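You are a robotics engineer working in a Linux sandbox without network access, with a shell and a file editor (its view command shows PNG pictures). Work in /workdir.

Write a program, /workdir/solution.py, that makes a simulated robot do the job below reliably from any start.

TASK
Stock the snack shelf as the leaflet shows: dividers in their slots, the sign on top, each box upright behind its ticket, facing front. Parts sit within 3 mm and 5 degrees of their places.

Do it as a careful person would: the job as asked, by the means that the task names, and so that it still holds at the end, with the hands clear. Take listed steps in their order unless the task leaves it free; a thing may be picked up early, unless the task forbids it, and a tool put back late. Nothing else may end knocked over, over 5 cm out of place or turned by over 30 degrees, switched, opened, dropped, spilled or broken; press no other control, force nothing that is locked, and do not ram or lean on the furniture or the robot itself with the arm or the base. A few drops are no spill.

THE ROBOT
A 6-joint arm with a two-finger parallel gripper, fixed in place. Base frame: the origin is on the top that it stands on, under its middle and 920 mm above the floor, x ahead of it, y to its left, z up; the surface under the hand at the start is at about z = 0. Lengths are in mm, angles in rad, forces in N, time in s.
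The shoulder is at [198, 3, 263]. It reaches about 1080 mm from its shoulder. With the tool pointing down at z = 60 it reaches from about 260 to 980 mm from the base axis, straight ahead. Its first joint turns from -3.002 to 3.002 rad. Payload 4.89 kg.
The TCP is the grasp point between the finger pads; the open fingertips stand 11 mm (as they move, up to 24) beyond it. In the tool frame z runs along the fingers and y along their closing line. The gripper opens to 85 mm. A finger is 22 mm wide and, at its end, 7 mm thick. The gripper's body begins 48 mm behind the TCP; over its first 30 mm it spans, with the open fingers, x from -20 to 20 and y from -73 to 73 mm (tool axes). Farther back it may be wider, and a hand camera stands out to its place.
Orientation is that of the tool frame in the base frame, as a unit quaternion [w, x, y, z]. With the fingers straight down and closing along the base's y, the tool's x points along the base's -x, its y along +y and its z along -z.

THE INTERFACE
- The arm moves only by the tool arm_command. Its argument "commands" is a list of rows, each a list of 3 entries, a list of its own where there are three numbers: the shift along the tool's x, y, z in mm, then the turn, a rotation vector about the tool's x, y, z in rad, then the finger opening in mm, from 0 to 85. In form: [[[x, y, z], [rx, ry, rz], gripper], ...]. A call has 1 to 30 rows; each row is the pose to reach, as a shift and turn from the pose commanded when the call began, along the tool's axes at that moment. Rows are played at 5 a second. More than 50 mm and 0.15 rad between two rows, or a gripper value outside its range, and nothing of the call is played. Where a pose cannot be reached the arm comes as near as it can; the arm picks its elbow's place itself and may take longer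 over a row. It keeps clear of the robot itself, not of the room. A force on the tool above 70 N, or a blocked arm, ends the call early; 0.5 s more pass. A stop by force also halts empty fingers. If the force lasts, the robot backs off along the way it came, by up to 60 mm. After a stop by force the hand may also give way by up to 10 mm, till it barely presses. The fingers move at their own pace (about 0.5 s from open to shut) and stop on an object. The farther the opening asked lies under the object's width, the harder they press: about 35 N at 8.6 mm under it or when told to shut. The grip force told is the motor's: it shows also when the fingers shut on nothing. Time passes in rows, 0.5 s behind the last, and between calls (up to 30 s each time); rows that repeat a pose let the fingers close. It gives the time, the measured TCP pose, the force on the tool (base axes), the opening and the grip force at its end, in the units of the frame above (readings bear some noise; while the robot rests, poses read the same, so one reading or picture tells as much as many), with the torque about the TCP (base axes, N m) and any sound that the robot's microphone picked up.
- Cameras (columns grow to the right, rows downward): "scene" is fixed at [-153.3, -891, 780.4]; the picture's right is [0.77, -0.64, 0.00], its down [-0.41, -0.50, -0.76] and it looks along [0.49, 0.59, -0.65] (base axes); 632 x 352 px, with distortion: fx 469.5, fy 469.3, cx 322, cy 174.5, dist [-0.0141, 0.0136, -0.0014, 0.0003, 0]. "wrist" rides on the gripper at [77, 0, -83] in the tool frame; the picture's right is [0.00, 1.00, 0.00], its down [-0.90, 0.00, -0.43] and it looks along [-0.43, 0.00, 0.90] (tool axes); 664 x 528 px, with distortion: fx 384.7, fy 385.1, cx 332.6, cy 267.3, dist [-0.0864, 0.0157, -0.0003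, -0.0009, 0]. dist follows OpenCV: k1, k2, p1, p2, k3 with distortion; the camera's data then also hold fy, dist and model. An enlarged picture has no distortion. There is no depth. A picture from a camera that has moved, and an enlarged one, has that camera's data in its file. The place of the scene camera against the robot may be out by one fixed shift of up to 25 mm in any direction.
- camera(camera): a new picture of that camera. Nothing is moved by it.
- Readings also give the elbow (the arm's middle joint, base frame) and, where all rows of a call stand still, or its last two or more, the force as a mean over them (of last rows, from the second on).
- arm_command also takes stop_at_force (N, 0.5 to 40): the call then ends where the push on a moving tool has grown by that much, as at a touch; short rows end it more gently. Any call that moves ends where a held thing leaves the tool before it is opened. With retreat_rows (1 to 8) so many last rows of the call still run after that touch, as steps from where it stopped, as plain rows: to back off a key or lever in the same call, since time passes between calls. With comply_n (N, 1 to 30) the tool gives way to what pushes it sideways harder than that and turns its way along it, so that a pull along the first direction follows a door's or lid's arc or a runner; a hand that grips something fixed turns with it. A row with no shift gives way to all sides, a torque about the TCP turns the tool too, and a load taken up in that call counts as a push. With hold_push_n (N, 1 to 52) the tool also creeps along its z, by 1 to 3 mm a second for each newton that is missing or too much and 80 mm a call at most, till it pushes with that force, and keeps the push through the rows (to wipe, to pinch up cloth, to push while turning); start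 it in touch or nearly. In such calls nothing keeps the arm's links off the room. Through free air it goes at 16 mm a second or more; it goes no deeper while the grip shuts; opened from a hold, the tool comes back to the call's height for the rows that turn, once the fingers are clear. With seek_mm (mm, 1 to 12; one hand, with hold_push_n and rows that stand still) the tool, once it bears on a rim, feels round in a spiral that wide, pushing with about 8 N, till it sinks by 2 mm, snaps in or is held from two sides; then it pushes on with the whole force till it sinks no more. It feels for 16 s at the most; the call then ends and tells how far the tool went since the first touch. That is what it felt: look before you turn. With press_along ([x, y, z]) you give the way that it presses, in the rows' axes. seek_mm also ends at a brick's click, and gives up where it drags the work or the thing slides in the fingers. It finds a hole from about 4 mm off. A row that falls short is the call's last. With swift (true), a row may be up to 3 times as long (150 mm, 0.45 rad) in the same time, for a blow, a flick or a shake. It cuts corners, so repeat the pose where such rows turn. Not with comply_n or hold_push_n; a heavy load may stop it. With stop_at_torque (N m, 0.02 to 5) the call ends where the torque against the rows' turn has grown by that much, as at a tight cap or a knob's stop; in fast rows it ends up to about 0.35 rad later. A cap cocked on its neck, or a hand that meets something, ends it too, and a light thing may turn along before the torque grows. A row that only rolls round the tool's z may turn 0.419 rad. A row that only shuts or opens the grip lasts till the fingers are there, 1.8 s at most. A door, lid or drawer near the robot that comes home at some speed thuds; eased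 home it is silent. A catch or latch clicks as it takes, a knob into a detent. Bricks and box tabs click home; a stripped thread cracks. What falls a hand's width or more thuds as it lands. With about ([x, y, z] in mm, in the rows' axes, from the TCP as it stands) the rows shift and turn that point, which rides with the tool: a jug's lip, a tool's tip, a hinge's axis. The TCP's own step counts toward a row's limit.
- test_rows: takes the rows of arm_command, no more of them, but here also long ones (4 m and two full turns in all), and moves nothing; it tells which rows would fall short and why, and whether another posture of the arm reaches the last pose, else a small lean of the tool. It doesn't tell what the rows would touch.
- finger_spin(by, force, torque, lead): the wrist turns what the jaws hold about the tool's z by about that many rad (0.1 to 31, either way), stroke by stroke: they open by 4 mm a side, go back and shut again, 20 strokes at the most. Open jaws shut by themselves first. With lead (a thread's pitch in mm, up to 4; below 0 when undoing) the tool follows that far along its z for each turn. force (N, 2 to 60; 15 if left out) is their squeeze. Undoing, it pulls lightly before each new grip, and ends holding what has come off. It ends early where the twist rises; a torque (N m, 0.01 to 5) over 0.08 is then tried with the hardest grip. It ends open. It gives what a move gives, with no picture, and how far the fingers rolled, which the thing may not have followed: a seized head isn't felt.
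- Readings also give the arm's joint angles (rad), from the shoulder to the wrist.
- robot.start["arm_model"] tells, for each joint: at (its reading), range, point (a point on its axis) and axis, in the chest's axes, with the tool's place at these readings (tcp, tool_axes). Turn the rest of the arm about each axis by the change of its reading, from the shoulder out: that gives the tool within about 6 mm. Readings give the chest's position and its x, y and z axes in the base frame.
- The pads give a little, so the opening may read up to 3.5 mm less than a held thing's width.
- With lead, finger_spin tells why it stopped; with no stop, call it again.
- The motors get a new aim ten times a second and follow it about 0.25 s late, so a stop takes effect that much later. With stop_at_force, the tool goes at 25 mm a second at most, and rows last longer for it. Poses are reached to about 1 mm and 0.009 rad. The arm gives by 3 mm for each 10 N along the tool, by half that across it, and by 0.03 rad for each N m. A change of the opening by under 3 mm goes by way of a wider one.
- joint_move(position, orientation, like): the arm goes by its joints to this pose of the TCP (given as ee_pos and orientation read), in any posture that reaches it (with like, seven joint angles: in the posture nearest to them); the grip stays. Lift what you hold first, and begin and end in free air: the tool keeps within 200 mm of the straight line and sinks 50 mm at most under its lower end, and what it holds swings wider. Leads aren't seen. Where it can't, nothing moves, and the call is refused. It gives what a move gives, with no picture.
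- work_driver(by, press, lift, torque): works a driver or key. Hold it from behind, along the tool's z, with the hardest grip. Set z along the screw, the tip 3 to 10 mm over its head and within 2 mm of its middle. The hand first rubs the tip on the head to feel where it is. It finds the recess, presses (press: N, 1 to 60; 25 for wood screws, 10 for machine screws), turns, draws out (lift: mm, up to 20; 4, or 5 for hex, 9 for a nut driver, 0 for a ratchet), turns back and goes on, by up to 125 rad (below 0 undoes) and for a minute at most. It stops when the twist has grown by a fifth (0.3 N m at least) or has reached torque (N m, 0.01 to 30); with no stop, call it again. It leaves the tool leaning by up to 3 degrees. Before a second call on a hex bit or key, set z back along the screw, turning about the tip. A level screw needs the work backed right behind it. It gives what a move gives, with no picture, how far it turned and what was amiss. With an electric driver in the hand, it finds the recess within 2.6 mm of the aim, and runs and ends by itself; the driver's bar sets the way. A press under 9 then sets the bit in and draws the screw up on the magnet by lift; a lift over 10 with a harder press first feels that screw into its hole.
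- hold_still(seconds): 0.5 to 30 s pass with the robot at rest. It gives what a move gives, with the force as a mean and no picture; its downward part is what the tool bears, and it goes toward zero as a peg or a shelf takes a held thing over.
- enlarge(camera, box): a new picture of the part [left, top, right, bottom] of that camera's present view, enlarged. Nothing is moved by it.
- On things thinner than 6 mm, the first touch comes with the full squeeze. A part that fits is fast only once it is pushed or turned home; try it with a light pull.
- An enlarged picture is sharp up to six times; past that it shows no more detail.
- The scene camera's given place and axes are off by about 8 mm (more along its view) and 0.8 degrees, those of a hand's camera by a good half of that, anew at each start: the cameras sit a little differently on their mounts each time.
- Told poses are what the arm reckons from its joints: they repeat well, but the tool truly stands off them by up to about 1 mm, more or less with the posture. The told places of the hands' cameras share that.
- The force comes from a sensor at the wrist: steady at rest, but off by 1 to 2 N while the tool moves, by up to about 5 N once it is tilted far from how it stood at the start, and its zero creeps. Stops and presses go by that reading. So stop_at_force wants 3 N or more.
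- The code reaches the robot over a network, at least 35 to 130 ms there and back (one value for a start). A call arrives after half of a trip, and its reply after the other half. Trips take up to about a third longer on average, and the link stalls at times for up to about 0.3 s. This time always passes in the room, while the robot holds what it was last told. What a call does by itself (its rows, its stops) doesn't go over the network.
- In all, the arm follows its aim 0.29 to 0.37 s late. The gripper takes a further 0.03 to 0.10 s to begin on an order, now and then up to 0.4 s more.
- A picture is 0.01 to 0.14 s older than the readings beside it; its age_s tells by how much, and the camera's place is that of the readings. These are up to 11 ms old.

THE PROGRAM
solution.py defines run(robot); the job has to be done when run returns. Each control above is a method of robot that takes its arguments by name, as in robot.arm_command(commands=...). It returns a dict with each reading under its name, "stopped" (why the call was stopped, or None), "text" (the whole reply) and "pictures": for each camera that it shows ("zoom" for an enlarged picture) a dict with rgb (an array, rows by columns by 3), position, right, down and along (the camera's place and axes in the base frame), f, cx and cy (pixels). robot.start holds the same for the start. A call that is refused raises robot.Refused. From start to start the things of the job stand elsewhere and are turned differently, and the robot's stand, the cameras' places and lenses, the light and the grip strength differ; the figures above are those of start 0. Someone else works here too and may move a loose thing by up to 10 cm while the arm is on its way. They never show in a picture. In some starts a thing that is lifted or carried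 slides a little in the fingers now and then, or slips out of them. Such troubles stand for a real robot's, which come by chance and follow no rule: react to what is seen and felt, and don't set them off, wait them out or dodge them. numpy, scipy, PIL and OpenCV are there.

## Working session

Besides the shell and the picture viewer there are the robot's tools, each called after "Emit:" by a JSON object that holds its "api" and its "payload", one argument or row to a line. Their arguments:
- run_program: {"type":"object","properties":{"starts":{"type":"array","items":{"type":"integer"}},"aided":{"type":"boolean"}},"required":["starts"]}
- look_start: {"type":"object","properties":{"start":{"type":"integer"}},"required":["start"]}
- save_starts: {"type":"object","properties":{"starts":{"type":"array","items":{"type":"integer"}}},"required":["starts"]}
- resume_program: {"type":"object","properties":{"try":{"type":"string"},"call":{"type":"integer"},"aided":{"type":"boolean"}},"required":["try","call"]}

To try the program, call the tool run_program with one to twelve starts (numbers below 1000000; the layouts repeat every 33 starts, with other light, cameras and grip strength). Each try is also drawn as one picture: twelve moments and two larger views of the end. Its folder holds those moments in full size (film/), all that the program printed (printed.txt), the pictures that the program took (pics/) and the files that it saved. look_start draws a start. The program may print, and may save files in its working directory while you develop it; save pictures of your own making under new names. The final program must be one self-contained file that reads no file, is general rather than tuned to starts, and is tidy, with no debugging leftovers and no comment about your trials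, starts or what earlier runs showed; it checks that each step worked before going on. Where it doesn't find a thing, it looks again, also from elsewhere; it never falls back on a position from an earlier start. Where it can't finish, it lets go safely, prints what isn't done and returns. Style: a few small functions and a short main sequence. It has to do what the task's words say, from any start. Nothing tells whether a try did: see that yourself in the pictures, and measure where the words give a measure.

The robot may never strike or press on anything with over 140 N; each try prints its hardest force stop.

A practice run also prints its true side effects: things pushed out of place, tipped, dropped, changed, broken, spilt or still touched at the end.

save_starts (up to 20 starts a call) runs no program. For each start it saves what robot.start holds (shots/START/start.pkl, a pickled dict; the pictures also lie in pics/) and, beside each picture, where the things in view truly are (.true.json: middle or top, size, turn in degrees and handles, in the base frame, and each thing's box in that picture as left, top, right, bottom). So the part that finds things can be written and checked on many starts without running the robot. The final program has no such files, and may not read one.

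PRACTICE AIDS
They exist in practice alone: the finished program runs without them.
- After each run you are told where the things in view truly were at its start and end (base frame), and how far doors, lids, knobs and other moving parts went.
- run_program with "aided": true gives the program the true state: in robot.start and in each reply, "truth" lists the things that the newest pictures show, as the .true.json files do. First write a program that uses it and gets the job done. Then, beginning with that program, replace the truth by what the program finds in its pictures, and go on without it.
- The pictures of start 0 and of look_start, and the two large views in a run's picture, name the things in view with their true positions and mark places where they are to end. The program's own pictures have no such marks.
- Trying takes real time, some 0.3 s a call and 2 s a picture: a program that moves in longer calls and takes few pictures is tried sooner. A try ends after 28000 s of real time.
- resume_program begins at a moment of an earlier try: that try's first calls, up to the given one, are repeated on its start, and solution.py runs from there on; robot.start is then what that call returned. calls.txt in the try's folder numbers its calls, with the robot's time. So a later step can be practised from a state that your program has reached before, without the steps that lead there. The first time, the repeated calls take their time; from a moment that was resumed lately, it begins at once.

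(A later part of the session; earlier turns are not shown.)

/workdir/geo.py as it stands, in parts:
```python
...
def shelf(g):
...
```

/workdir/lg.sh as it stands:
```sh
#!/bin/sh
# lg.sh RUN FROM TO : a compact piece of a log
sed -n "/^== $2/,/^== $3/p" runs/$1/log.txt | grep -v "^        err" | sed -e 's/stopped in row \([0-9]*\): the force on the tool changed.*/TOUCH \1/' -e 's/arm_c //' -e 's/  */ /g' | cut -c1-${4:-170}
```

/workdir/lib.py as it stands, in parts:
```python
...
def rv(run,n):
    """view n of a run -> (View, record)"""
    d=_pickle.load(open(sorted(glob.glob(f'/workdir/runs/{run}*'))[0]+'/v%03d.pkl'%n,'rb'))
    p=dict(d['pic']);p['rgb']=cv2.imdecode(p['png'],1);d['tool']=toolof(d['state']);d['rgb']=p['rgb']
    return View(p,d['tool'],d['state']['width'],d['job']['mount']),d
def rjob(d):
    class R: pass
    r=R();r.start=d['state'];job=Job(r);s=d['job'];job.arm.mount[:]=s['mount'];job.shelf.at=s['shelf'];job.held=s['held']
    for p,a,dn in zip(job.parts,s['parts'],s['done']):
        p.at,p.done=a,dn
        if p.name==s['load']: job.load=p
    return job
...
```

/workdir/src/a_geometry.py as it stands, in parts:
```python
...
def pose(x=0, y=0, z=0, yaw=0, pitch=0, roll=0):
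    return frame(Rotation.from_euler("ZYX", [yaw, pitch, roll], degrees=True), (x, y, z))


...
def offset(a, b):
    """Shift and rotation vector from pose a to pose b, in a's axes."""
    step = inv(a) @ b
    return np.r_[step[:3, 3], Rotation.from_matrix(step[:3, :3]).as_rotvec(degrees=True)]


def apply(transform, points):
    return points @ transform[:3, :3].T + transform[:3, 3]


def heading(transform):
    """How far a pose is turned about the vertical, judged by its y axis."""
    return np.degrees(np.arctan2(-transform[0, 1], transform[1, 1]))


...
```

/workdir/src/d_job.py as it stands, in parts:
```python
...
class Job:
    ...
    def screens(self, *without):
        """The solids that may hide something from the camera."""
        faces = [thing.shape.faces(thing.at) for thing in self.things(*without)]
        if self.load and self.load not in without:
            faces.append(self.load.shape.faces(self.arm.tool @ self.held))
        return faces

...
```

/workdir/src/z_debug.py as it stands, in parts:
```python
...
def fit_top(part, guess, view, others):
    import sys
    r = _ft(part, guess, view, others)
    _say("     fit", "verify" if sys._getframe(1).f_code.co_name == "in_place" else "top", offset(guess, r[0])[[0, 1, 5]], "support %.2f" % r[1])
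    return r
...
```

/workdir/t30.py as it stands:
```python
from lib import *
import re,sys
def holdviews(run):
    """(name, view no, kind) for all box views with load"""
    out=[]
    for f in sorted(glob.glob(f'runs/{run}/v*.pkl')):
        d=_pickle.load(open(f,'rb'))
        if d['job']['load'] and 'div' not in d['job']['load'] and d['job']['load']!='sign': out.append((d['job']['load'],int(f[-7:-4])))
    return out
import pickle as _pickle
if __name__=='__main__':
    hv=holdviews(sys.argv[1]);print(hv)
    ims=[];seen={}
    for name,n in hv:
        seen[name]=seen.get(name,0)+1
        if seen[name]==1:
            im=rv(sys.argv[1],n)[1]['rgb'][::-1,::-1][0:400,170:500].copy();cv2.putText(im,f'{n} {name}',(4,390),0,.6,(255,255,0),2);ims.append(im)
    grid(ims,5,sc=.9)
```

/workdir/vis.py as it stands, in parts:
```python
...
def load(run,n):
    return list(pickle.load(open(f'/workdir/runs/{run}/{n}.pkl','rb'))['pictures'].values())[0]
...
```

Emit:
{"api": "run_program", "payload": {
  "starts": [1,15,16,18,19,20,22,23],
  "aided": true
}}

```text
start 1: the program ran to its end; ended at 822 s after 492 calls; force stops 0; side effects: none; picture: runs/023_start1/film.png
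truly, at the start (base frame, mm): stepped snack shelf middle [277.0, 185.0, 56.0], turned -49.0 degrees; gummy box middle [-52.0, 458.0, 34.0], turned -40.0 degrees; shelf divider middle [3.0, 409.0, 30.0], turned -42.0 degrees; mint box middle [89.0, 428.0, 39.0], turned -41.0 degrees; shelf divider middle [25.0, 389.0, 30.0], turned -42.0 degrees; toffee box middle [129.0, 480.0, 37.0], turned -123.0 degrees; shelf divider middle [502.0, -96.0, 30.0], turned -43.0 degrees; fig roll box middle [513.0, -8.0, 41.0], turned -46.0 degrees; shelf divider middle [480.0, -76.0, 30.0], turned -43.0 degrees; almond box middle [597.0, -85.0, 38.0], turned -42.0 degrees; pretzel box middle [69.0, 557.0, 54.0], turned 150.0 degrees; shelf divider middle [48.0, 368.0, 30.0], turned -42.0 degrees; wafer box middle [-2.0, 493.0, 52.0], turned -71.0 degrees; shelf divider middle [70.0, 348.0, 30.0], turned -42.0 degrees; cocoa box middle [646.0, -32.0, 56.0], turned -41.0 degrees; shelf divider middle [458.0, -55.0, 30.0], turned -43.0 degrees
truly, at the end (base frame, mm): stepped snack shelf middle [277.0, 185.0, 56.0], turned -49.0 degrees; gummy box middle [125.0, 278.0, 52.0], turned -49.0 degrees; shelf divider middle [313.0, 58.0, 34.0], turned 131.0 degrees; mint box middle [175.0, 222.0, 57.0], turned -49.0 degrees; toffee box middle [226.0, 162.0, 55.0], turned -49.0 degrees; fig roll box middle [284.0, 96.0, 59.0], turned -49.0 degrees; almond box middle [340.0, 29.0, 56.0], turned -49.0 degrees; shelf divider middle [366.0, 112.0, 90.0], turned 131.0 degrees; oat box middle [347.0, 137.0, 124.0], turned -50.0 degrees; shelf divider middle [326.0, 159.0, 90.0], turned 130.0 degrees; cheese bite box middle [395.0, 78.0, 128.0], turned -49.0 degrees; can of tuna middle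 [291.0, -55.0, 19.0], turned -45.0 degrees; sponge middle [400.0, -159.0, 16.0]; snack bar middle [141.0, 71.0, 11.0], turned -40.0 degrees; stock tray middle [553.0, -51.0, 8.0], turned -42.0 degrees; shortbread box middle [536.0, -277.0, 38.0], turned -42.0 degrees
Not done: []

start 15: the program ran to its end; ended at 1533 s after 918 calls; force stops 0; side effects: none; picture: runs/023_start15/film.png
truly, at the start (base frame, mm): stepped snack shelf middle [350.0, -30.0, 56.0], turned -92.0 degrees; gummy box middle [316.0, 382.0, 34.0], turned 77.0 degrees; shelf divider middle [313.0, 322.0, 30.0], turned -87.0 degrees; mint box middle [387.0, 275.0, 39.0], turned -86.0 degrees; shelf divider middle [314.0, 292.0, 30.0], turned -87.0 degrees; toffee box middle [459.0, 279.0, 37.0], turned -85.0 degrees; shelf divider middle [271.0, -406.0, 30.0], turned -91.0 degrees; fig roll box middle [344.0, -356.0, 41.0], turned -94.0 degrees; shelf divider middle [271.0, -376.0, 30.0], turned -91.0 degrees; almond box middle [342.0, -470.0, 38.0], turned -90.0 degrees; pretzel box middle [453.0, 393.0, 54.0], turned -88.0 degrees; shelf divider middle [316.0, 262.0, 30.0], turned -87.0 degrees; wafer box middle [381.0, 389.0, 52.0], turned -90.0 degrees; shelf divider middle [317.0, 232.0, 30.0], turned -87.0 degrees; cocoa box middle [414.0, -471.0, 56.0], turned -89.0 degrees; shelf divider middle [272.0, -346.0, 30.0], turned -91.0 degrees
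truly, at the end (base frame, mm): stepped snack shelf middle [350.0, -30.0, 56.0], turned -92.0 degrees; gummy box middle [302.0, 141.0, 52.0], turned -92.0 degrees; mint box middle [300.0, 66.0, 57.0], turned -92.0 degrees; toffee box middle [297.0, -14.0, 55.0], turned -92.0 degrees; fig roll box middle [295.0, -99.0, 59.0], turned -92.0 degrees; almond box middle [290.0, -187.0, 56.0], turned -92.0 degrees; pretzel box middle [377.0, 120.0, 128.0], turned -92.0 degrees; shelf divider middle [357.0, -159.0, 89.0], turned -2.0 degrees; wafer box middle [375.0, 36.0, 126.0], turned -92.0 degrees; shelf divider middle [370.0, -82.0, 90.0], turned 88.0 degrees; cocoa box middle [371.0, -42.0, 130.0], turned -92.0 degrees; oat box middle [370.0, -112.0, 124.0], turned -92.0 degrees; cheese bite box middle [553.0, 42.0, 50.0], turned -92.0 degrees; header sign middle [418.0, -33.0, 159.0], turned -92.0 degrees; can of tuna middle [167.0, -195.0, 19.0], turned -90.0 degrees; sponge middle [170.0, -345.0, 16.0]
back divider 3: there is no way there
back divider 4: stopped in row 3: the held thing left the tool; the commanded pose is now the measured one
back divider 4: stopped in row 4: the held thing left the tool; the commanded pose is now the measured one
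back divider 4: stopped in row 4: the held thing left the tool; the commanded pose is now the measured one
back divider 4: stopped in row 4: the held thing left the tool; the commanded pose is now the measured one
cheese bites: it does not go in
cheese bites: it does not go in
cheese bites: it does not go in
cheese bites: it does not go in
Not done: ['back divider 4', 'cheese bites']

start 16: the program ran to its end; ended at 835 s after 503 calls; force stops 0; side effects: none; picture: runs/023_start16/film.png
truly, at the start (base frame, mm): stepped snack shelf middle [344.0, 34.0, 56.0], turned -82.0 degrees; gummy box middle [302.0, 484.0, 34.0], turned -95.0 degrees; shelf divider middle [293.0, 411.0, 30.0], turned -97.0 degrees; mint box middle [358.0, 351.0, 39.0], turned -96.0 degrees; shelf divider middle [289.0, 381.0, 30.0], turned -97.0 degrees; toffee box middle [441.0, 322.0, 37.0], turned 55.0 degrees; shelf divider middle [280.0, -316.0, 30.0], turned -88.0 degrees; fig roll box middle [350.0, -262.0, 41.0], turned -91.0 degrees; shelf divider middle [279.0, -286.0, 30.0], turned -88.0 degrees; almond box middle [354.0, -376.0, 38.0], turned -87.0 degrees; pretzel box middle [443.0, 456.0, 54.0], turned -98.0 degrees; shelf divider middle [285.0, 351.0, 30.0], turned -97.0 degrees; wafer box middle [372.0, 464.0, 52.0], turned -100.0 degrees; shelf divider middle [282.0, 321.0, 30.0], turned -97.0 degrees; cocoa box middle [426.0, -374.0, 56.0], turned -86.0 degrees; shelf divider middle [278.0, -256.0, 30.0], turned -88.0 degrees
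truly, at the end (base frame, mm): stepped snack shelf middle [344.0, 34.0, 56.0], turned -82.0 degrees; shelf divider middle [382.0, -76.0, 90.0], turned -82.0 degrees; fig roll box middle [301.0, -45.0, 59.0], turned -82.0 degrees; almond box middle [314.0, -132.0, 56.0], turned -81.0 degrees; shelf divider middle [308.0, -92.0, 34.0], turned -82.0 degrees; oat box middle [377.0, -46.0, 124.0], turned -81.0 degrees; cheese bite box middle [387.0, -119.0, 128.0], turned -82.0 degrees; can of tuna middle [167.0, -145.0, 19.0], turned -90.0 degrees; stock tray middle [347.0, -320.0, 8.0], turned -88.0 degrees; sponge middle [170.0, -295.0, 16.0]; snack bar middle [150.0, 50.0, 11.0], turned -85.0 degrees; snack shelf leaflet middle [584.0, -387.0, 133.0], turned -91.0 degrees; shortbread box middle [183.0, -475.0, 38.0], turned -87.0 degrees
Not done: []

start 18: the program ran to its end; ended at 1047 s after 589 calls; force stops 0; side effects: snack wafer broken; picture: runs/023_start18/film.png
truly, at the start (base frame, mm): stepped snack shelf middle [345.0, 35.0, 56.0], turned -86.0 degrees; gummy box middle [285.0, 455.0, 34.0], turned -79.0 degrees; shelf divider middle [296.0, 382.0, 30.0], turned -81.0 degrees; mint box middle [375.0, 343.0, 39.0], turned -80.0 degrees; shelf divider middle [301.0, 353.0, 30.0], turned -81.0 degrees; toffee box middle [444.0, 339.0, 37.0], turned -120.0 degrees; shelf divider middle [284.0, -308.0, 30.0], turned -94.0 degrees; fig roll box middle [373.0, -256.0, 41.0], turned 99.0 degrees; shelf divider middle [286.0, -278.0, 30.0], turned -94.0 degrees; almond box middle [351.0, -376.0, 38.0], turned -93.0 degrees; pretzel box middle [428.0, 467.0, 54.0], turned -82.0 degrees; shelf divider middle [306.0, 323.0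, 30.0], turned -81.0 degrees; wafer box middle [357.0, 456.0, 52.0], turned -84.0 degrees; shelf divider middle [311.0, 293.0, 30.0], turned -81.0 degrees; cocoa box middle [422.0, -382.0, 56.0], turned -92.0 degrees; shelf divider middle [288.0, -248.0, 30.0], turned -94.0 degrees
truly, at the end (base frame, mm): stepped snack shelf middle [345.0, 35.0, 56.0], turned -86.0 degrees; gummy box middle [277.0, 200.0, 52.0], turned -85.0 degrees; mint box middle [284.0, 127.0, 57.0], turned -86.0 degrees; toffee box middle [289.0, 43.0, 55.0], turned -86.0 degrees; fig roll box middle [296.0, -38.0, 59.0], turned -86.0 degrees; almond box middle [302.0, -128.0, 56.0], turned -85.0 degrees; pretzel box middle [353.0, 188.0, 128.0], turned -86.0 degrees; shelf divider middle [375.0, -77.0, 90.0], turned 94.0 degrees; wafer box middle [361.0, 103.0, 126.0], turned -86.0 degrees; shelf divider middle [300.0, -88.0, 34.0], turned -86.0 degrees; cocoa box middle [366.0, 25.0, 130.0], turned -86.0 degrees; oat box middle [371.0, -43.0, 124.0], turned -85.0 degrees; shelf divider middle [370.0, -14.0, 90.0], turned -86.0 degrees; cheese bite box middle [377.0, -120.0, 128.0], turned -86.0 degrees; header sign middle [415.0, 40.0, 159.0], turned -86.0 degrees; can of tuna middle [167.0, -145.0, 19.0], turned -90.0 degrees
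front divider 4: there is no way there
Not done: []

start 19: the program ran to its end; ended at 796 s after 479 calls; force stops 0; side effects: none; picture: runs/023_start19/film.png
truly, at the start (base frame, mm): stepped snack shelf middle [383.0, 18.0, 56.0], turned -93.0 degrees; gummy box middle [218.0, 434.0, 34.0], turned 24.0 degrees; shelf divider middle [229.0, 383.0, 30.0], turned -83.0 degrees; mint box middle [307.0, 341.0, 39.0], turned -82.0 degrees; shelf divider middle [233.0, 353.0, 30.0], turned -83.0 degrees; toffee box middle [378.0, 350.0, 37.0], turned -81.0 degrees; shelf divider middle [292.0, -320.0, 30.0], turned -90.0 degrees; fig roll box middle [364.0, -269.0, 41.0], turned -93.0 degrees; shelf divider middle [292.0, -290.0, 30.0], turned -90.0 degrees; almond box middle [364.0, -383.0, 38.0], turned -89.0 degrees; pretzel box middle [365.0, 463.0, 54.0], turned -84.0 degrees; shelf divider middle [237.0, 323.0, 30.0], turned -83.0 degrees; wafer box middle [293.0, 454.0, 52.0], turned -86.0 degrees; shelf divider middle [240.0, 294.0, 30.0], turned -83.0 degrees; cocoa box middle [436.0, -383.0, 56.0], turned -88.0 degrees; shelf divider middle [292.0, -260.0, 30.0], turned -90.0 degrees
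truly, at the end (base frame, mm): stepped snack shelf middle [383.0, 18.0, 56.0], turned -93.0 degrees; fig roll box middle [326.0, -50.0, 59.0], turned -93.0 degrees; almond box middle [320.0, -138.0, 56.0], turned -93.0 degrees; shelf divider middle [401.0, -35.0, 90.0], turned 87.0 degrees; shelf divider middle [398.0, -97.0, 90.0], turned 86.0 degrees; oat box middle [401.0, -66.0, 124.0], turned -93.0 degrees; cheese bite box middle [395.0, -140.0, 128.0], turned -94.0 degrees; header sign middle [453.0, 14.0, 159.0], turned -94.0 degrees; can of tuna middle [167.0, -145.0, 19.0], turned -90.0 degrees; stock tray middle [359.0, -328.0, 8.0], turned -90.0 degrees; sponge middle [170.0, -295.0, 16.0]; snack bar middle [150.0, 50.0, 11.0], turned -85.0 degrees; snack shelf leaflet middle [585.0, -370.0, 133.0], turned -90.0 degrees; shortbread box middle [183.0, -475.0, 38.0], turned -87.0 degrees
Not done: []

start 20: the program ran to its end; ended at 917 s after 523 calls; force stops 0; side effects: snack wafer broken; snack fig broken; picture: runs/023_start20/film.png
truly, at the start (base frame, mm): stepped snack shelf middle [350.0, -32.0, 56.0], turned -88.0 degrees; gummy box middle [310.0, 428.0, 34.0], turned -98.0 degrees; shelf divider middle [297.0, 355.0, 30.0], turned -100.0 degrees; mint box middle [359.0, 292.0, 39.0], turned -99.0 degrees; shelf divider middle [292.0, 325.0, 30.0], turned -100.0 degrees; toffee box middle [416.0, 292.0, 37.0], turned -98.0 degrees; shelf divider middle [287.0, -407.0, 30.0], turned -94.0 degrees; fig roll box middle [362.0, -361.0, 41.0], turned -97.0 degrees; shelf divider middle [289.0, -377.0, 30.0], turned -94.0 degrees; almond box middle [354.0, -475.0, 38.0], turned -93.0 degrees; pretzel box middle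 [450.0, 392.0, 54.0], turned -101.0 degrees; shelf divider middle [287.0, 296.0, 30.0], turned -100.0 degrees; wafer box middle [372.0, 417.0, 52.0], turned -60.0 degrees; shelf divider middle [282.0, 266.0, 30.0], turned -100.0 degrees; cocoa box middle [426.0, -480.0, 56.0], turned -92.0 degrees; shelf divider middle [291.0, -347.0, 30.0], turned -94.0 degrees
truly, at the end (base frame, mm): stepped snack shelf middle [350.0, -32.0, 56.0], turned -88.0 degrees; gummy box middle [289.0, 136.0, 52.0], turned -88.0 degrees; mint box middle [291.0, 61.0, 57.0], turned -87.0 degrees; toffee box middle [295.0, -19.0, 55.0], turned -88.0 degrees; fig roll box middle [298.0, -104.0, 59.0], turned -88.0 degrees; almond box middle [300.0, -192.0, 56.0], turned -87.0 degrees; pretzel box middle [363.0, 121.0, 128.0], turned -88.0 degrees; shelf divider middle [296.0, -57.0, 34.0], turned 93.0 degrees; shelf divider middle [300.0, -153.0, 34.0], turned -88.0 degrees; cocoa box middle [372.0, -41.0, 130.0], turned -88.0 degrees; shelf divider middle [371.0, -82.0, 90.0], turned 92.0 degrees; oat box middle [374.0, -112.0, 124.0], turned -88.0 degrees; shelf divider middle [374.0, -144.0, 90.0], turned 92.0 degrees; cheese bite box middle [375.0, -188.0, 128.0], turned -87.0 degrees; header sign middle [421.0, -29.0, 159.0], turned -88.0 degrees; can of tuna middle [167.0, -195.0, 19.0], turned -90.0 degrees
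fig rolls: the grasp missed
Not done: []

start 22: the program ran to its end; ended at 823 s after 520 calls; force stops 0; side effects: none; picture: runs/023_start22/film.png
truly, at the start (base frame, mm): stepped snack shelf middle [289.0, 173.0, 56.0], turned -44.0 degrees; gummy box middle [-46.0, 463.0, 34.0], turned -51.0 degrees; shelf divider middle [-2.0, 404.0, 30.0], turned -53.0 degrees; shelf divider middle [16.0, 380.0, 30.0], turned -53.0 degrees; toffee box middle [126.0, 459.0, 37.0], turned -142.0 degrees; shelf divider middle [508.0, -106.0, 30.0], turned -45.0 degrees; fig roll box middle [523.0, -19.0, 41.0], turned -48.0 degrees; shelf divider middle [487.0, -85.0, 30.0], turned -45.0 degrees; almond box middle [620.0, -110.0, 38.0], turned -34.0 degrees; pretzel box middle [75.0, 541.0, 54.0], turned -54.0 degrees; shelf divider middle [34.0, 356.0, 30.0], turned -53.0 degrees; wafer box middle [18.0, 497.0, 52.0], turned -56.0 degrees; shelf divider middle [53.0, 332.0, 30.0], turned -53.0 degrees; cocoa box middle [654.0, -50.0, 56.0], turned -43.0 degrees; shelf divider middle [465.0, -63.0, 30.0], turned -45.0 degrees; oat box middle [560.0, -159.0, 50.0], turned -43.0 degrees
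truly, at the end (base frame, mm): stepped snack shelf middle [289.0, 173.0, 56.0], turned -44.0 degrees; gummy box middle [132.0, 252.0, 52.0], turned -44.0 degrees; shelf divider middle [338.0, 51.0, 34.0], turned 136.0 degrees; mint box middle [184.0, 201.0, 57.0], turned -44.0 degrees; shelf divider middle [269.0, 118.0, 34.0], turned 136.0 degrees; toffee box middle [242.0, 146.0, 55.0], turned -44.0 degrees; shelf divider middle [229.0, 261.0, 90.0], turned 136.0 degrees; fig roll box middle [304.0, 86.0, 59.0], turned -44.0 degrees; shelf divider middle [283.0, 209.0, 90.0], turned 136.0 degrees; almond box middle [366.0, 23.0, 56.0], turned -44.0 degrees; pretzel box middle [196.0, 293.0, 128.0], turned -45.0 degrees; shelf divider middle [153.0, 231.0, 34.0], turned 136.0 degrees; wafer box middle [256.0, 235.0, 126.0], turned -44.0 degrees; shelf divider middle [341.0, 152.0, 90.0], turned 136.0 degrees; cocoa box middle [313.0, 182.0, 130.0], turned -44.0 degrees; shelf divider middle [215.0, 170.0, 34.0], turned 136.0 degrees
mints: stopped in row 15: the force on the tool changed by as much as was asked; the commanded pose now lies on the row's line, as far along as the tool got
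mints: stopped in row 15: the force on the tool changed by as much as was asked; the commanded pose now lies on the row's line, as far along as the tool got
Not done: []

start 23: the program ran to its end; ended at 1617 s after 1240 calls; force stops 5, the hardest at 81 N; side effects: snack gummy broken; snack wafer broken; shortbread box was pushed out of place; table sponge was pushed out of place; picture: runs/023_start23/film.png
truly, at the start (base frame, mm): stepped snack shelf middle [377.0, -14.0, 56.0], turned -89.0 degrees; gummy box middle [285.0, 419.0, 34.0], turned -93.0 degrees; shelf divider middle [278.0, 346.0, 30.0], turned -95.0 degrees; mint box middle [345.0, 288.0, 39.0], turned -94.0 degrees; shelf divider middle [275.0, 316.0, 30.0], turned -95.0 degrees; toffee box middle [416.0, 281.0, 37.0], turned -93.0 degrees; shelf divider middle [274.0, -365.0, 30.0], turned -87.0 degrees; fig roll box middle [343.0, -311.0, 41.0], turned -90.0 degrees; shelf divider middle [272.0, -335.0, 30.0], turned -87.0 degrees; almond box middle [348.0, -425.0, 38.0], turned -86.0 degrees; pretzel box middle [444.0, 386.0, 54.0], turned -90.0 degrees; shelf divider middle [272.0, 286.0, 30.0], turned -95.0 degrees; wafer box middle [363.0, 411.0, 52.0], turned -131.0 degrees; shelf divider middle [269.0, 256.0, 30.0], turned -95.0 degrees; cocoa box middle [420.0, -422.0, 56.0], turned -85.0 degrees; shelf divider middle [271.0, -305.0, 30.0], turned -87.0 degrees
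truly, at the end (base frame, mm): stepped snack shelf middle [377.0, -14.0, 56.0], turned -89.0 degrees; gummy box middle [320.0, 155.0, 52.0], turned -89.0 degrees; mint box middle [323.0, 78.0, 57.0], turned -88.0 degrees; shelf divider middle [395.0, 90.0, 90.0], turned -89.0 degrees; toffee box middle [324.0, -2.0, 55.0], turned -88.0 degrees; shelf divider middle [325.0, -135.0, 34.0], turned 91.0 degrees; fig roll box middle [326.0, -88.0, 59.0], turned -89.0 degrees; shelf divider middle [400.0, -65.0, 90.0], turned 91.0 degrees; almond box middle [328.0, -175.0, 56.0], turned -89.0 degrees; pretzel box middle [395.0, 138.0, 128.0], turned -89.0 degrees; wafer box middle [398.0, 51.0, 126.0], turned -89.0 degrees; shelf divider middle [400.0, -128.0, 90.0], turned -89.0 degrees; shelf divider middle [197.0, -24.0, 17.0], turned 99.0 degrees; oat box middle [402.0, -95.0, 124.0], turned -89.0 degrees; cheese bite box middle [402.0, -173.0, 128.0], turned -89.0 degrees; header sign middle [445.0, -13.0, 159.0], turned -89.0 degrees
front divider 2: stopped in row 8: the held thing left the tool; the commanded pose is now the measured one
front divider 2: there is no way to look at it
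front divider 2: it is not where it was seen
front divider 2: it was not found
cocoa: it is not where it was seen
cocoa: it was not found
oats: it is not where it was seen
cheese bites: it is not where it was seen
gummies: the grasp missed
fig rolls: it is not where it was seen
almonds: it is not where it was seen
Not done: ['front divider 2']
```

```bash
cd /workdir && python3 rep.py 023 | cut -c1-900; for s in 18 20 23; do ./lg.sh 023_start$s wafers cocoa 120 | grep -A8 "fit top" | head -9; done; ./lg.sh 023_start20 fig alm 120 | grep -A8 "fit top" | head -22
```

```text
023_start1 | bd4 v26 SEEK[-0.6, 1.1, -14.0] | fd4 v42 SEEK[-1.3, 1.6, -13.9] miss(1,2,-1 p0) | sign flip ver[ 0.5 -2.6  0. ] | wafers T5 flip | gummie flip LEFT | ['END real 1449 cpu 84'] 
   unseen ['back divider 3', 'sign', 'oats', 'cheese bites'] off: [('cocoa', [0.7, 2.6, 0.0], 0, 0)]
   boxes mean [-0.2   1.14  0.  ] sd [0.85 0.88 0.  ]
023_start15 | bd1 v14 ver[ 1.3 -2.1 -0.5] | bd3 v22 T8 !!there is no way there SEEK[-5.4, -0.8, -12.1] miss(5,1,-0 p-0) | bd3 v25 SEEK[1.4, 0.5, -0.2] miss(1,0,4 p0) | bd4 v29 SEEK[0.0, 3.2, 0.7] miss(0,3,51 p-0) LEFT !!stopped in row 3: the held thing left the tool; th | bd4 v32 T8 found(52,34,4)(296.5-730.629.6|-90.2) LEFT !!stopped in row 4: the held thing left the tool; th | bd4 v79 found(52,34,4)(296.5-730.529.7|-90.3) LEFT !!stopped in row 4: the held thing left the tool; th | bd4 v89 found(52,34,4)(296.4-730.529.6|-90.2) LEFT !!stopped in row 4: the held thing left the tool; th | fd1 flip sight[ 5. -0. -0.] SEEK[4.1, 1.2, -11.9] tugF SEEK[0.2, -2.3, -13.9] miss(6,-0,-0 p0) | fd3 v107 SEEK[-1.9, -1.7, -0.7] tugT miss(-2,-3,8 p-0) | sign flip ver[ 0.8 -3.3  0.1] | wafers v124 LEFT | cheese v139 miss(0,-0,16 p0) miss(0,0,16 p1) hold(-1,1,-2 m165) miss(-2,-0,34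 p-3) miss(0,-0,16 p1) !
   unseen ['front divider 1', 'sign', 'oats', 'cheese bites'] off: [('fig rolls', [-0.5, 2.6, 0.0], 0, 0), ('back divider 4', [14.7, -8.2, -1.0], -90, 70)]
   boxes mean [0.07 1.23 0.  ] sd [0.57 0.73 0.  ]
023_start16 | bd2 v18 SEEK[0.7, 1.5, 0.0] miss(1,2,-1 p-0) | bd3 v22 SEEK[-2.0, 0.3, -25.9] tugT miss(-2,0,5 p-0) | fd1 flip shelf[-1.6  0.1]0.83 | sign flip sight[12. -1.  0.] ver[3.6 2.6 0.1] | cocoa v62 hold(-0,-4,-0 m40) hold(-0,-4,-0 m14) | gummie flip LEFT | toffee v87 hold(-0,-4,-0 m165) hold(-0,-4,-0 m97) | fig ro v92 LEFT | ['END real 1478 cpu 84'] 
   unseen ['back divider 2', 'sign', 'oats', 'cheese bites'] off: []
   boxes mean [0.17 0.77 0.  ] sd [0.55 0.6  0.  ]
023_start18 | bd1 v14 SEEK[0.6, 1.1, 0.0] miss(2,1,-1 p0) | fd1 flip SEEK[2.8, 0.0, -25.8] miss(3,-0,-1 p-0) | fd4 flip T9 !!there is no way there SEEK[0.6, -1.3, 0.0] tugF SEEK[0.5, -0.3, -0.7] tugF SEEK[-0.4, 0.9, 0.1] tugF miss(-1,1,13 p-1) SEEK[-1.2, 0.6, -0.2] tugF SEEK[0.0, -0.9, 0.0] tugF SEEK[2.0, -3.7, -12.0] miss(-1,4,-1 p0) | fd4 T1 flip sight[3. 5. 1.] | sign v52 sight[-7.  0.  1.] SEEK[2.6, 9.0, -7.2] tugT miss(-7,5,19 p0) ver[-2.1  3.6 -1. ] | pretze v58 sight[-7. -1.  3.] LEFT | wafers T4 sight[-6. -1.  3.] T4 LEFT hold(1,-20,2 m106) hold(1,-20,1 m68) | cocoa v70 hold(0,-6,0 m117) hold(0,-6,0 m109) | oats v75 LEFT | gummie flip sight[-5. -1.  1.] LEFT | mints v90 sight[-5.  0.  1.] LEFT | toffee v95 sight[-4. -3.  2.] hold(-0,-5,-0 m120) hold(-6,-4,4 m83) miss(-5,1,5 p4) hold(-0,-9,-0 m104) hold(-6,-3,4 m79) miss(-6,-0,6 p4) hold(-0,-9,-0 m103) hold(-1,-8,0 m70) ver[ 2.4 -
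   unseen ['back divider 3', 'sign', 'oats', 'cheese bites'] off: [('fig rolls', [-2.5, 0.5, 0.0], 0, 0)]
   boxes mean [-0.38 -0.04  0.  ] sd [1.24 0.61 0.  ]
023_start19 | fd2 v34 ver[-2.4 -0.7 -0.4] | pretze v50 sight[-1. -1.  4.] LEFT | oats v65 sight[-0. -1.  3.] | gummie v75 LEFT | mints v80 LEFT | toffee flip notin | fig ro v91 ver[-1.6  1.8  0.4] | almond v96 LEFT | ['END real 1388 cpu 84'] 
   unseen ['back divider 2', 'sign', 'oats', 'cheese bites'] off: [('cocoa', [-0.4, 2.4, 0.0], 1, 0)]
   boxes mean [-0.12  1.43  0.  ] sd [0.34 1.   0.  ]
023_start20 | bd2 v18 SEEK[0.3, -1.4, -13.9] | fd2 v34 SEEK[-2.3, -1.7, -11.9] tugF SEEK[0.3, 1.1, 0.0] | fd4 v42 SEEK[-1.1, 0.2, -25.8] | sign flip ver[0.3 3.4 0. ] | wafers v55 LEFT LEFT LEFT | gummie flip LEFT | fig ro v90 LEFT !!the grasp missed | fig ro flip found(88,30,74)(361.3-360.277.9|-94.7) | ['END real 1548 cpu 93'] 
   unseen ['back divider 4', 'sign', 'oats', 'cheese bites'] off: [('almonds', [-2.2, -1.5, 0.0], 1, 0)]
   boxes mean [-1.13 -0.21  0.  ] sd [0.56 0.88 0.  ]
023_start22 | bd3 T4 flip | sign flip SEEK[-1.2, -0.4, -25.9] ver[-0.1  2.6  0. ] | wafers T5 flip LEFT | cocoa flip LEFT | cheese v70 sight[ 1. -3. -2.] | gummie flip LEFT | mints v80 !!stopped in row 15: the force on the tool changed b | mints v81 !!stopped in row 15: the force on the tool changed b | fig ro v87 LEFT | almond v92 LEFT ver[ 3.5 -0.  -0.3] notin | ['END real 1451 cpu 89'] 
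   unseen ['back divider 4', 'sign', 'cheese bites'] off: [('cocoa', [-0.1, 2.9, 0.0], 0, 0), ('gummies', [1.5, 1.8, 0.0], 0, 0), ('toffee', [-0.8, 2.7, 0.0], 0, 0), ('fig rolls', [-0.1, 3.0, 0.0], 0, 0)]
   boxes mean [0.22 1.85 0.  ] sd [0.79 0.79 0.  ]
023_start23 | fd2 flip LEFT !!stopped in row 8: the held thing left the tool; th | fd2 flip !!there is no way to look at it | fd3 v66 SEEK[-1.1, 0.2, -26.2] | fd2 v74 T8 found(52,34,4)(-41.2-646.124.6|0.1) park T8 sight- !!it is not where it was seen | fd2 T10 !!it was not found | sign v160 SEEK[-2.0, 0.3, -26.0] ver[ 0.4 -3.5  0. ] | wafers v169 LEFT | cocoa v174 sight- !!it is not where it was seen | cocoa v175 !!it was not found | oats v221 sight[ -4. -13. -91.] sight- !!it is not where it was seen | oats v223 found(54,30,92)(139.0-450.296.6|-23.6) notin ver[-0.5  2.7 -0.2] | cheese v237 sight- !!it is not where it was seen | cheese v238 found(78,30,100)(301.9-342.6104.2|-103.6) | cocoa v251 found(72,30,104)(276.8-453.5108.0|-99.6) | gummie flip LEFT LEFT !!the grasp missed | gummie flip found(54,30,60)(287.3420.963.6|-93.2) flip | mints v287 notin ver[ 0.5  2.4 -0.1] | toffee v293 no
   unseen ['front divider 2', 'front divider 3', 'sign', 'oats', 'cheese bites'] off: [('wafers', [2.0, 2.0, 0.0], 0, 0), ('cocoa', [0.4, 2.5, 0.0], 0, 0), ('mints', [1.6, 2.6, 0.0], 1, 0), ('fig rolls', [1.4, 2.4, 0.0], 0, 0), ('almonds', [-0.0, 2.7, 0.0], 0, 0)]
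   boxes mean [0.72 1.99 0.  ] sd [0.92 0.68 0.  ]
 fit top [ 0.2 0.1 -0.1] support 0.90
 #365 test: would fall short: row 7, 8, 9, 10, 11 (row 7: the arm would meet the robot's body; short by 14.0 mm 
 #366 test: would fall short: row 9, 10, 11, 12, 13 (row 9: the arm would meet the robot's body; short by 14.0 m
 #367 test: would fall short: row 7, 8, 9, 10, 11 (row 7: the arm would meet the robot's body; short by 9.0 mm a
 #368 test: would fall short: row 9, 10, 11, 12, 13 (row 9: the arm would meet the robot's body; short by 9.0 mm
 plan flip False cost 12.4 span 30 lean 9 tilt 10 tip [ 2.7 0. -30.1] final True at (355.1 461.7 100.5 | -83.1)
 #371 n=2 t=696 [354.3, 462.6, 168.6] F [0.0, -0.5, 0.0] w 60.4 0.0 
 #372 view 65
 fit sightings [-0.4 -0.1 0.3] 0.85 [-0.4 -0.1 0.3] 0.85
 fit top [ 0.1 0.2 -0.4] support 0.92
 #285 n=2 t=525 [371.9, 417.1, 170.6] F [-0.2, -0.9, -0.5] w 43.7 0.0 
 #286 n=16 t=528 [371.2, 417.4, 96.3] F [-0.2, -0.4, 0.0] w 43.7 0.0 
 #287 n=3 t=530 [371.2, 417.4, 96.4] F [0.0, 0.0, -0.2] w 29.9 0.6 
 #288 n=3 t=531 [371.2, 417.5, 96.5] F [0.3, 0.3, 0.1] w 28.9 1.7 stopped in row 3: the held thing left the tool; the co
 #289 n=3 t=533 [371.1, 417.4, 96.6] F [0.4, 0.0, -0.2] w 27.6 2.4 stopped in row 3: the held thing left the tool; the c
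 #290 n=3 t=535 [371.1, 417.1, 97.0] F [0.0, -0.3, -0.1] w 28.9 0.1 stopped in row 3: the held thing left the tool; the 
 #291 n=3 t=536 [371.1, 417.1, 97.0] F [0.2, -0.3, -0.2] w 22.9 0.3 
 #292 n=3 t=538 [371.0, 417.1, 97.0] F [0.5, -0.4, 0.3] w 22.4 4.1 
 fit top [-0.7 0.7 2.4] support 0.91
 #665 n=2 t=822 [364.9, 412.9, 169.8] F [-0.4, 0.5, 0.8] w 44.5 0.1 
 #666 n=16 t=826 [365.1, 412.4, 95.4] F [-0.6, 0.5, 1.0] w 44.5 0.1 
 #667 n=3 t=827 [365.1, 412.4, 95.5] F [-0.8, 0.8, 1.1] w 29.9 0.9 
 #668 n=3 t=829 [365.0, 412.4, 95.6] F [-0.3, 0.4, 0.7] w 34.0 0.1 stopped in row 3: the held thing left the tool; the c
 #669 n=3 t=831 [365.0, 412.4, 95.6] F [-0.6, 0.8, 0.7] w 27.5 0.1 
 #670 n=3 t=832 [364.9, 412.4, 95.6] F [-0.7, 0.4, 0.9] w 25.8 2.8 
 SQUEEZE 5.439999999999998 25.8 2.8
 #671 view 170
 fit top [ 0.3 -0. 0.3] support 0.93
 #443 n=2 t=788 [361.8, -360.7, 147.3] F [0.2, -0.3, -0.5] w 43.7 0.0 
 #444 n=19 t=792 [362.2, -359.5, 61.6] F [-0.5, 0.0, -0.3] w 43.7 0.0 
 #445 n=3 t=794 [362.2, -359.5, 61.6] F [-0.7, 0.2, 0.5] w 29.1 0.4 
 #446 n=3 t=795 [362.2, -359.5, 61.6] F [-0.5, 0.0, 0.2] w 28.9 0.4 
 #447 n=3 t=797 [362.2, -359.5, 60.6] F [0.1, -0.1, -0.7] w 26.5 0.0 stopped in row 3: the held thing left the tool; the
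 #448 n=3 t=799 [362.2, -359.5, 60.7] F [0.0, -0.4, -0.7] w 23.1 2.5 
 #449 n=3 t=800 [362.2, -359.5, 60.7] F [-0.1, -0.6, -0.2] w 21.6 5.7 
 SQUEEZE 9 21.6 5.7
--
 fit top [0.5 1.1 0.2] support 0.56
 #483 n=2 t=854 [364.3, -362.4, 145.9] F [0.7, 0.8, -1.8] w 44.5 0.2 
 #484 n=18 t=858 [364.5, -362.2, 64.3] F [0.7, 0.4, -1.3] w 44.5 0.0 
 #485 n=3 t=860 [364.5, -362.2, 64.3] F [0.8, 1.4, -1.0] w 29.1 0.0 
 #486 n=3 t=861 [364.5, -362.2, 64.2] F [0.9, 1.1, -0.6] w 28.1 0.0 
 #487 n=3 t=863 [364.6, -362.2, 64.2] F [1.1, 1.2, -1.2] w 26.8 0.2 
 #488 n=3 t=864 [364.5, -362.3, 64.5] F [1.1, 0.4, -0.8] w 22.1 3.6 
 #489 n=3 t=865 [364.5, -362.2, 64.5] F [1.2, 0.5, -0.6] w 22.1 4.2 
 SQUEEZE 9.0 22.1 4.2
```

```bash
cd /workdir && cat > t37.py <<'E'
"""y error of boxes before and after release, against the true shelf"""
from t30 import *
import os
R={}
for run in sorted(r for r in os.listdir('runs') if r[:3] in sys.argv[1:]):
    hv=holdviews(run);ns={n for _,n in hv};row=[]
    TS=None
    for f in sorted(glob.glob(f'runs/{run}/v*.pkl'))[:14]:
        TS=next((t for t in _pickle.load(open(f,'rb'))['truth'] if 'stepped' in t['name']),TS)
    for name,n in hv:
        if n+1 in ns or not os.path.exists(f'runs/{run}/v%03d.pkl'%(n+1)): continue
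        v,d=rv(run,n+1);j=rjob(d);p=[p for p in j.parts if p.name==name][0];T=j.shelf.at@p.place
        if norm(d['tool'][:2,3]-T[:2,3])>90: continue
        d0=rv(run,n)[1];H=d0['tool']@d0['job']['held']
        tr,t0=([t for t in x['truth'] if name[:3] in t['name'] and 'yaw' in t] for x in (d,d0))
        if not tr or not t0: continue
        S=pose(*TS['centre'][:2],0,heading(T));c=apply(S@p.place,np.array([0,0,-p.size[2]/2]))
        e=(np.array(tr[0]['centre'])-c)@T[:3,:3];b=(np.array(t0[0]['centre'])-apply(H,np.array([0,0,-p.size[2]/2])))@T[:3,:3]
        foot=apply(inv(T),apply(H,np.array([0,0,-p.size[2]])))
        w,s=fit_top(p,T,v,j.screens(p));sh=(j.shelf.at-S)[:3,3]@T[:3,:3]
        if norm(e)<6: R.setdefault(name[:3],[]).append((e[1],offset(T,w)[1],sh[1],foot[1],b[1],t0[0].get('tilt',0),e[0],foot[2]+p.size[2]));row.append('%s %.1f/%.1f/%.1f'%(name[:3],e[1],offset(T,w)[1],sh[1]))
    print(run[6:],*row)
print('true y, seen y, shelf belief err, believed foot y, held truth-belief y, tilt, true x, foot z')
for k in R: print(k,len(R[k]),np.mean(R[k],0),np.std(R[k],0)[[0,1,2,6]])
E
python3 t37.py 022 023
```

```text
Traceback (most recent call last):
  File "/workdir/t37.py", line 9, in <module>
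    TS=next((t for t in _pickle.load(open(f,'rb'))['truth'] if 'stepped' in t['name']),TS)
                        ^^^^^^^
NameError: name '_pickle' is not defined. Did you mean: 'pickle'? Or did you forget to import '_pickle'?
```

```bash
cd /workdir && ./lg.sh 023_start15 "back divider 3" "front divider 1" 165 | head -75 | grep -v "fit \|view\|held truth"
```

```text
== back divider 3 (317.3 232.1 56.0 | -176.0) real 355 cpu 44
 plan flip False cost 8.3 span 4 lean 0 tilt 0 tip [ -0. 0. -28.] final True at (317.3 232.1 56.0 | -176.0)
 #88 n=25 t=171 [331.2, 250.0, 151.1] F [-0.7, 0.6, 0.8] w 60.0 0.1 
 #89 n=4 t=172 [313.3, 279.5, 145.9] F [-0.5, 0.1, -0.1] w 60.0 0.0 
 #92 n=3 t=174 [317.5, 232.2, 145.8] F [-0.3, -0.1, 0.9] w 60.0 0.0 
 #94 n=2 t=176 [319.7, 232.1, 146.0] F [-0.6, 0.5, 0.2] w 10.1 0.0 
 #95 n=20 t=180 [318.9, 232.5, 52.3] F [-0.7, 0.5, 1.0] w 10.1 0.1 
 #96 n=3 t=182 [318.9, 232.3, 52.3] F [-0.7, 0.2, 1.3] w 4.1 21.1 
 SQUEEZE 4 4.1 21.1
 #97 n=5 t=184 [318.8, 232.6, 77.6] F [-0.1, 0.8, 0.7] w 4.1 21.4 
 #98 test: would fall short: row 29 (row 29: joint 6 at its end (1 is at the shoulder); short by 4.0 mm and 0.7
 #99 test: would fall short: row 20, 21, 22 (row 20: joint 6 at its end (1 is at the shoulder); short by 3.0 mm
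 #100 test: would fall short: row 29 (row 29: joint 6 at its end (1 is at the shoulder); short by 4.0 mm and 0.7
 #101 test: would fall short: row 29, 30 (row 29: joint 6 at its end (1 is at the shoulder); short by 2.0 mm and
 #102 test: would fall short: row 20, 21, 22 (row 20: joint 6 at its end (1 is at the shoulder); short by 12.0 m
 #103 test: would fall short: row 29, 30 (row 29: joint 6 at its end (1 is at the shoulder); short by 3.0 mm and
 #104 test: would fall short: row 20 (row 20: joint 6 at its end (1 is at the shoulder); short by 9.0 mm and 0.7
 #105 test: would fall short: row 20, 21, 22 (row 20: joint 6 at its end (1 is at the shoulder); short by 12.0 m
!! TROUBLE back divider 3 there is no way there
 #107 n=25 t=192 [319.4, 233.1, 187.9] F [0.1, 0.5, 0.2] w 4.1 21.2 
 #108 n=9 t=195 [319.8, 232.6, 84.3] F [-0.5, 0.9, 0.7] w 4.1 21.3 
 #110 n=3 t=196 [319.4, 232.5, 86.1] F [-0.6, 0.9, -0.1] w 4.1 21.2 
 #111 n=22 t=200 [320.0, 232.8, 64.2] F [-0.1, 0.3, 0.9] w 4.1 21.2 TOUCH 13
 SEEK the tool went since the first touch: [-5.4, -0.8, -12.1]
 #112 n=10 t=210 [314.5, 231.8, 52.0] F [-1.2, 1.4, 1.3] w 4.1 21.0 stopped in row 10: it sank and bears again, or is held from two sides; the commanded pose is now 
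 lower miss [ 5.1 0.6 -0.3 0.4 -0.4 0.2] True
 #113 n=3 t=211 [314.7, 231.8, 51.9] F [-0.7, 0.7, 0.7] w 10.8 0.0 
 #114 n=6 t=213 [315.0, 231.9, 106.9] F [-0.4, 0.7, 0.0] w 10.8 0.0 
 #115 n=7 t=216 [314.9, 232.1, 166.9] F [0.0, 0.5, 0.1] w 10.8 0.0 
== back divider 3 (319.2 232.6 55.8 | -176.8) real 446 cpu 47
 plan flip False cost 8.4 span 4 lean 0 tilt 10 tip [ 2.7 0. -30.1] final True at (319.2 232.6 55.8 | -176.8)
 #118 n=3 t=218 [314.7, 279.3, 145.9] F [-0.6, -0.1, 1.2] w 60.0 0.0 
 #121 n=3 t=219 [318.3, 232.8, 146.4] F [-0.2, 0.9, 1.1] w 60.0 0.1 
 #123 n=2 t=221 [315.2, 232.5, 146.2] F [-0.5, 0.3, 1.1] w 12.5 0.0 
 #124 n=21 t=226 [314.2, 232.4, 49.5] F [-0.4, -0.1, 1.3] w 12.5 0.0 
 #125 n=3 t=228 [314.1, 232.0, 49.5] F [-0.1, -0.4, 1.2] w 4.1 20.6 
 SQUEEZE 4 4.1 20.6
 #126 n=5 t=230 [313.9, 231.8, 74.7] F [-0.8, -0.4, -0.4] w 4.1 21.2 
 #128 n=14 t=234 [365.4, -80.6, 172.9] F [-0.4, 0.6, 0.4] w 4.1 21.2 
 #130 n=8 t=236 [367.2, -81.9, 143.5] F [0.0, 0.9, 1.3] w 4.1 21.5 
 #131 n=21 t=240 [366.0, -81.6, 113.7] F [-1.3, 0.1, 0.8] w 4.1 21.3 TOUCH 15
 SEEK the tool went since the first touch: [1.4, 0.5, -0.2]
 #132 n=10 t=246 [367.6, -81.4, 113.3] F [-1.5, -1.4, 0.9] w 4.1 20.9 stopped in row 10: it sank and bears again, or is held from two sides; the commanded pose is no
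 lower miss [ 1.2 0. 3.6 -0.6 0.3 -0.1] True
 #133 n=3 t=248 [367.6, -81.5, 113.3] F [-0.4, 0.3, 0.4] w 10.1 0.0 
 #134 n=6 t=250 [367.3, -81.3, 168.6] F [0.0, 0.2, 0.4] w 10.1 0.0 
 #136 n=2 t=252 [367.2, -81.4, 184.6] F [-0.2, 0.4, 0.5] w 60.0 0.1 
 in_place True
== back divider 4 (315.8 262.0 56.0 | -176.2) real 510 cpu 48
 plan flip False cost 4.2 span 4 lean 0 tilt 0 tip [ 0. 0. -28.] final True at (315.8 262.0 56.0 | -176.2)
 #140 n=25 t=259 [345.8, 256.0, 152.8] F [0.5, 0.0, 0.2] w 60.0 0.1 
 #141 n=5 t=260 [312.3, 309.1, 145.8] F [-0.1, -0.4, 0.6] w 60.0 0.1 
 #144 n=3 t=262 [315.8, 262.5, 145.7] F [-0.8, 0.9, 1.1] w 60.0 0.2 
 #146 n=2 t=264 [317.4, 262.7, 145.9] F [-0.5, 0.5, 0.9] w 14.9 0.1 
 #147 n=20 t=268 [316.6, 262.0, 52.9] F [0.0, 0.2, 1.2] w 14.9 0.0 
 #148 n=3 t=270 [316.6, 262.0, 52.9] F [-0.8, 0.2, 1.6] w 4.1 21.4 
```

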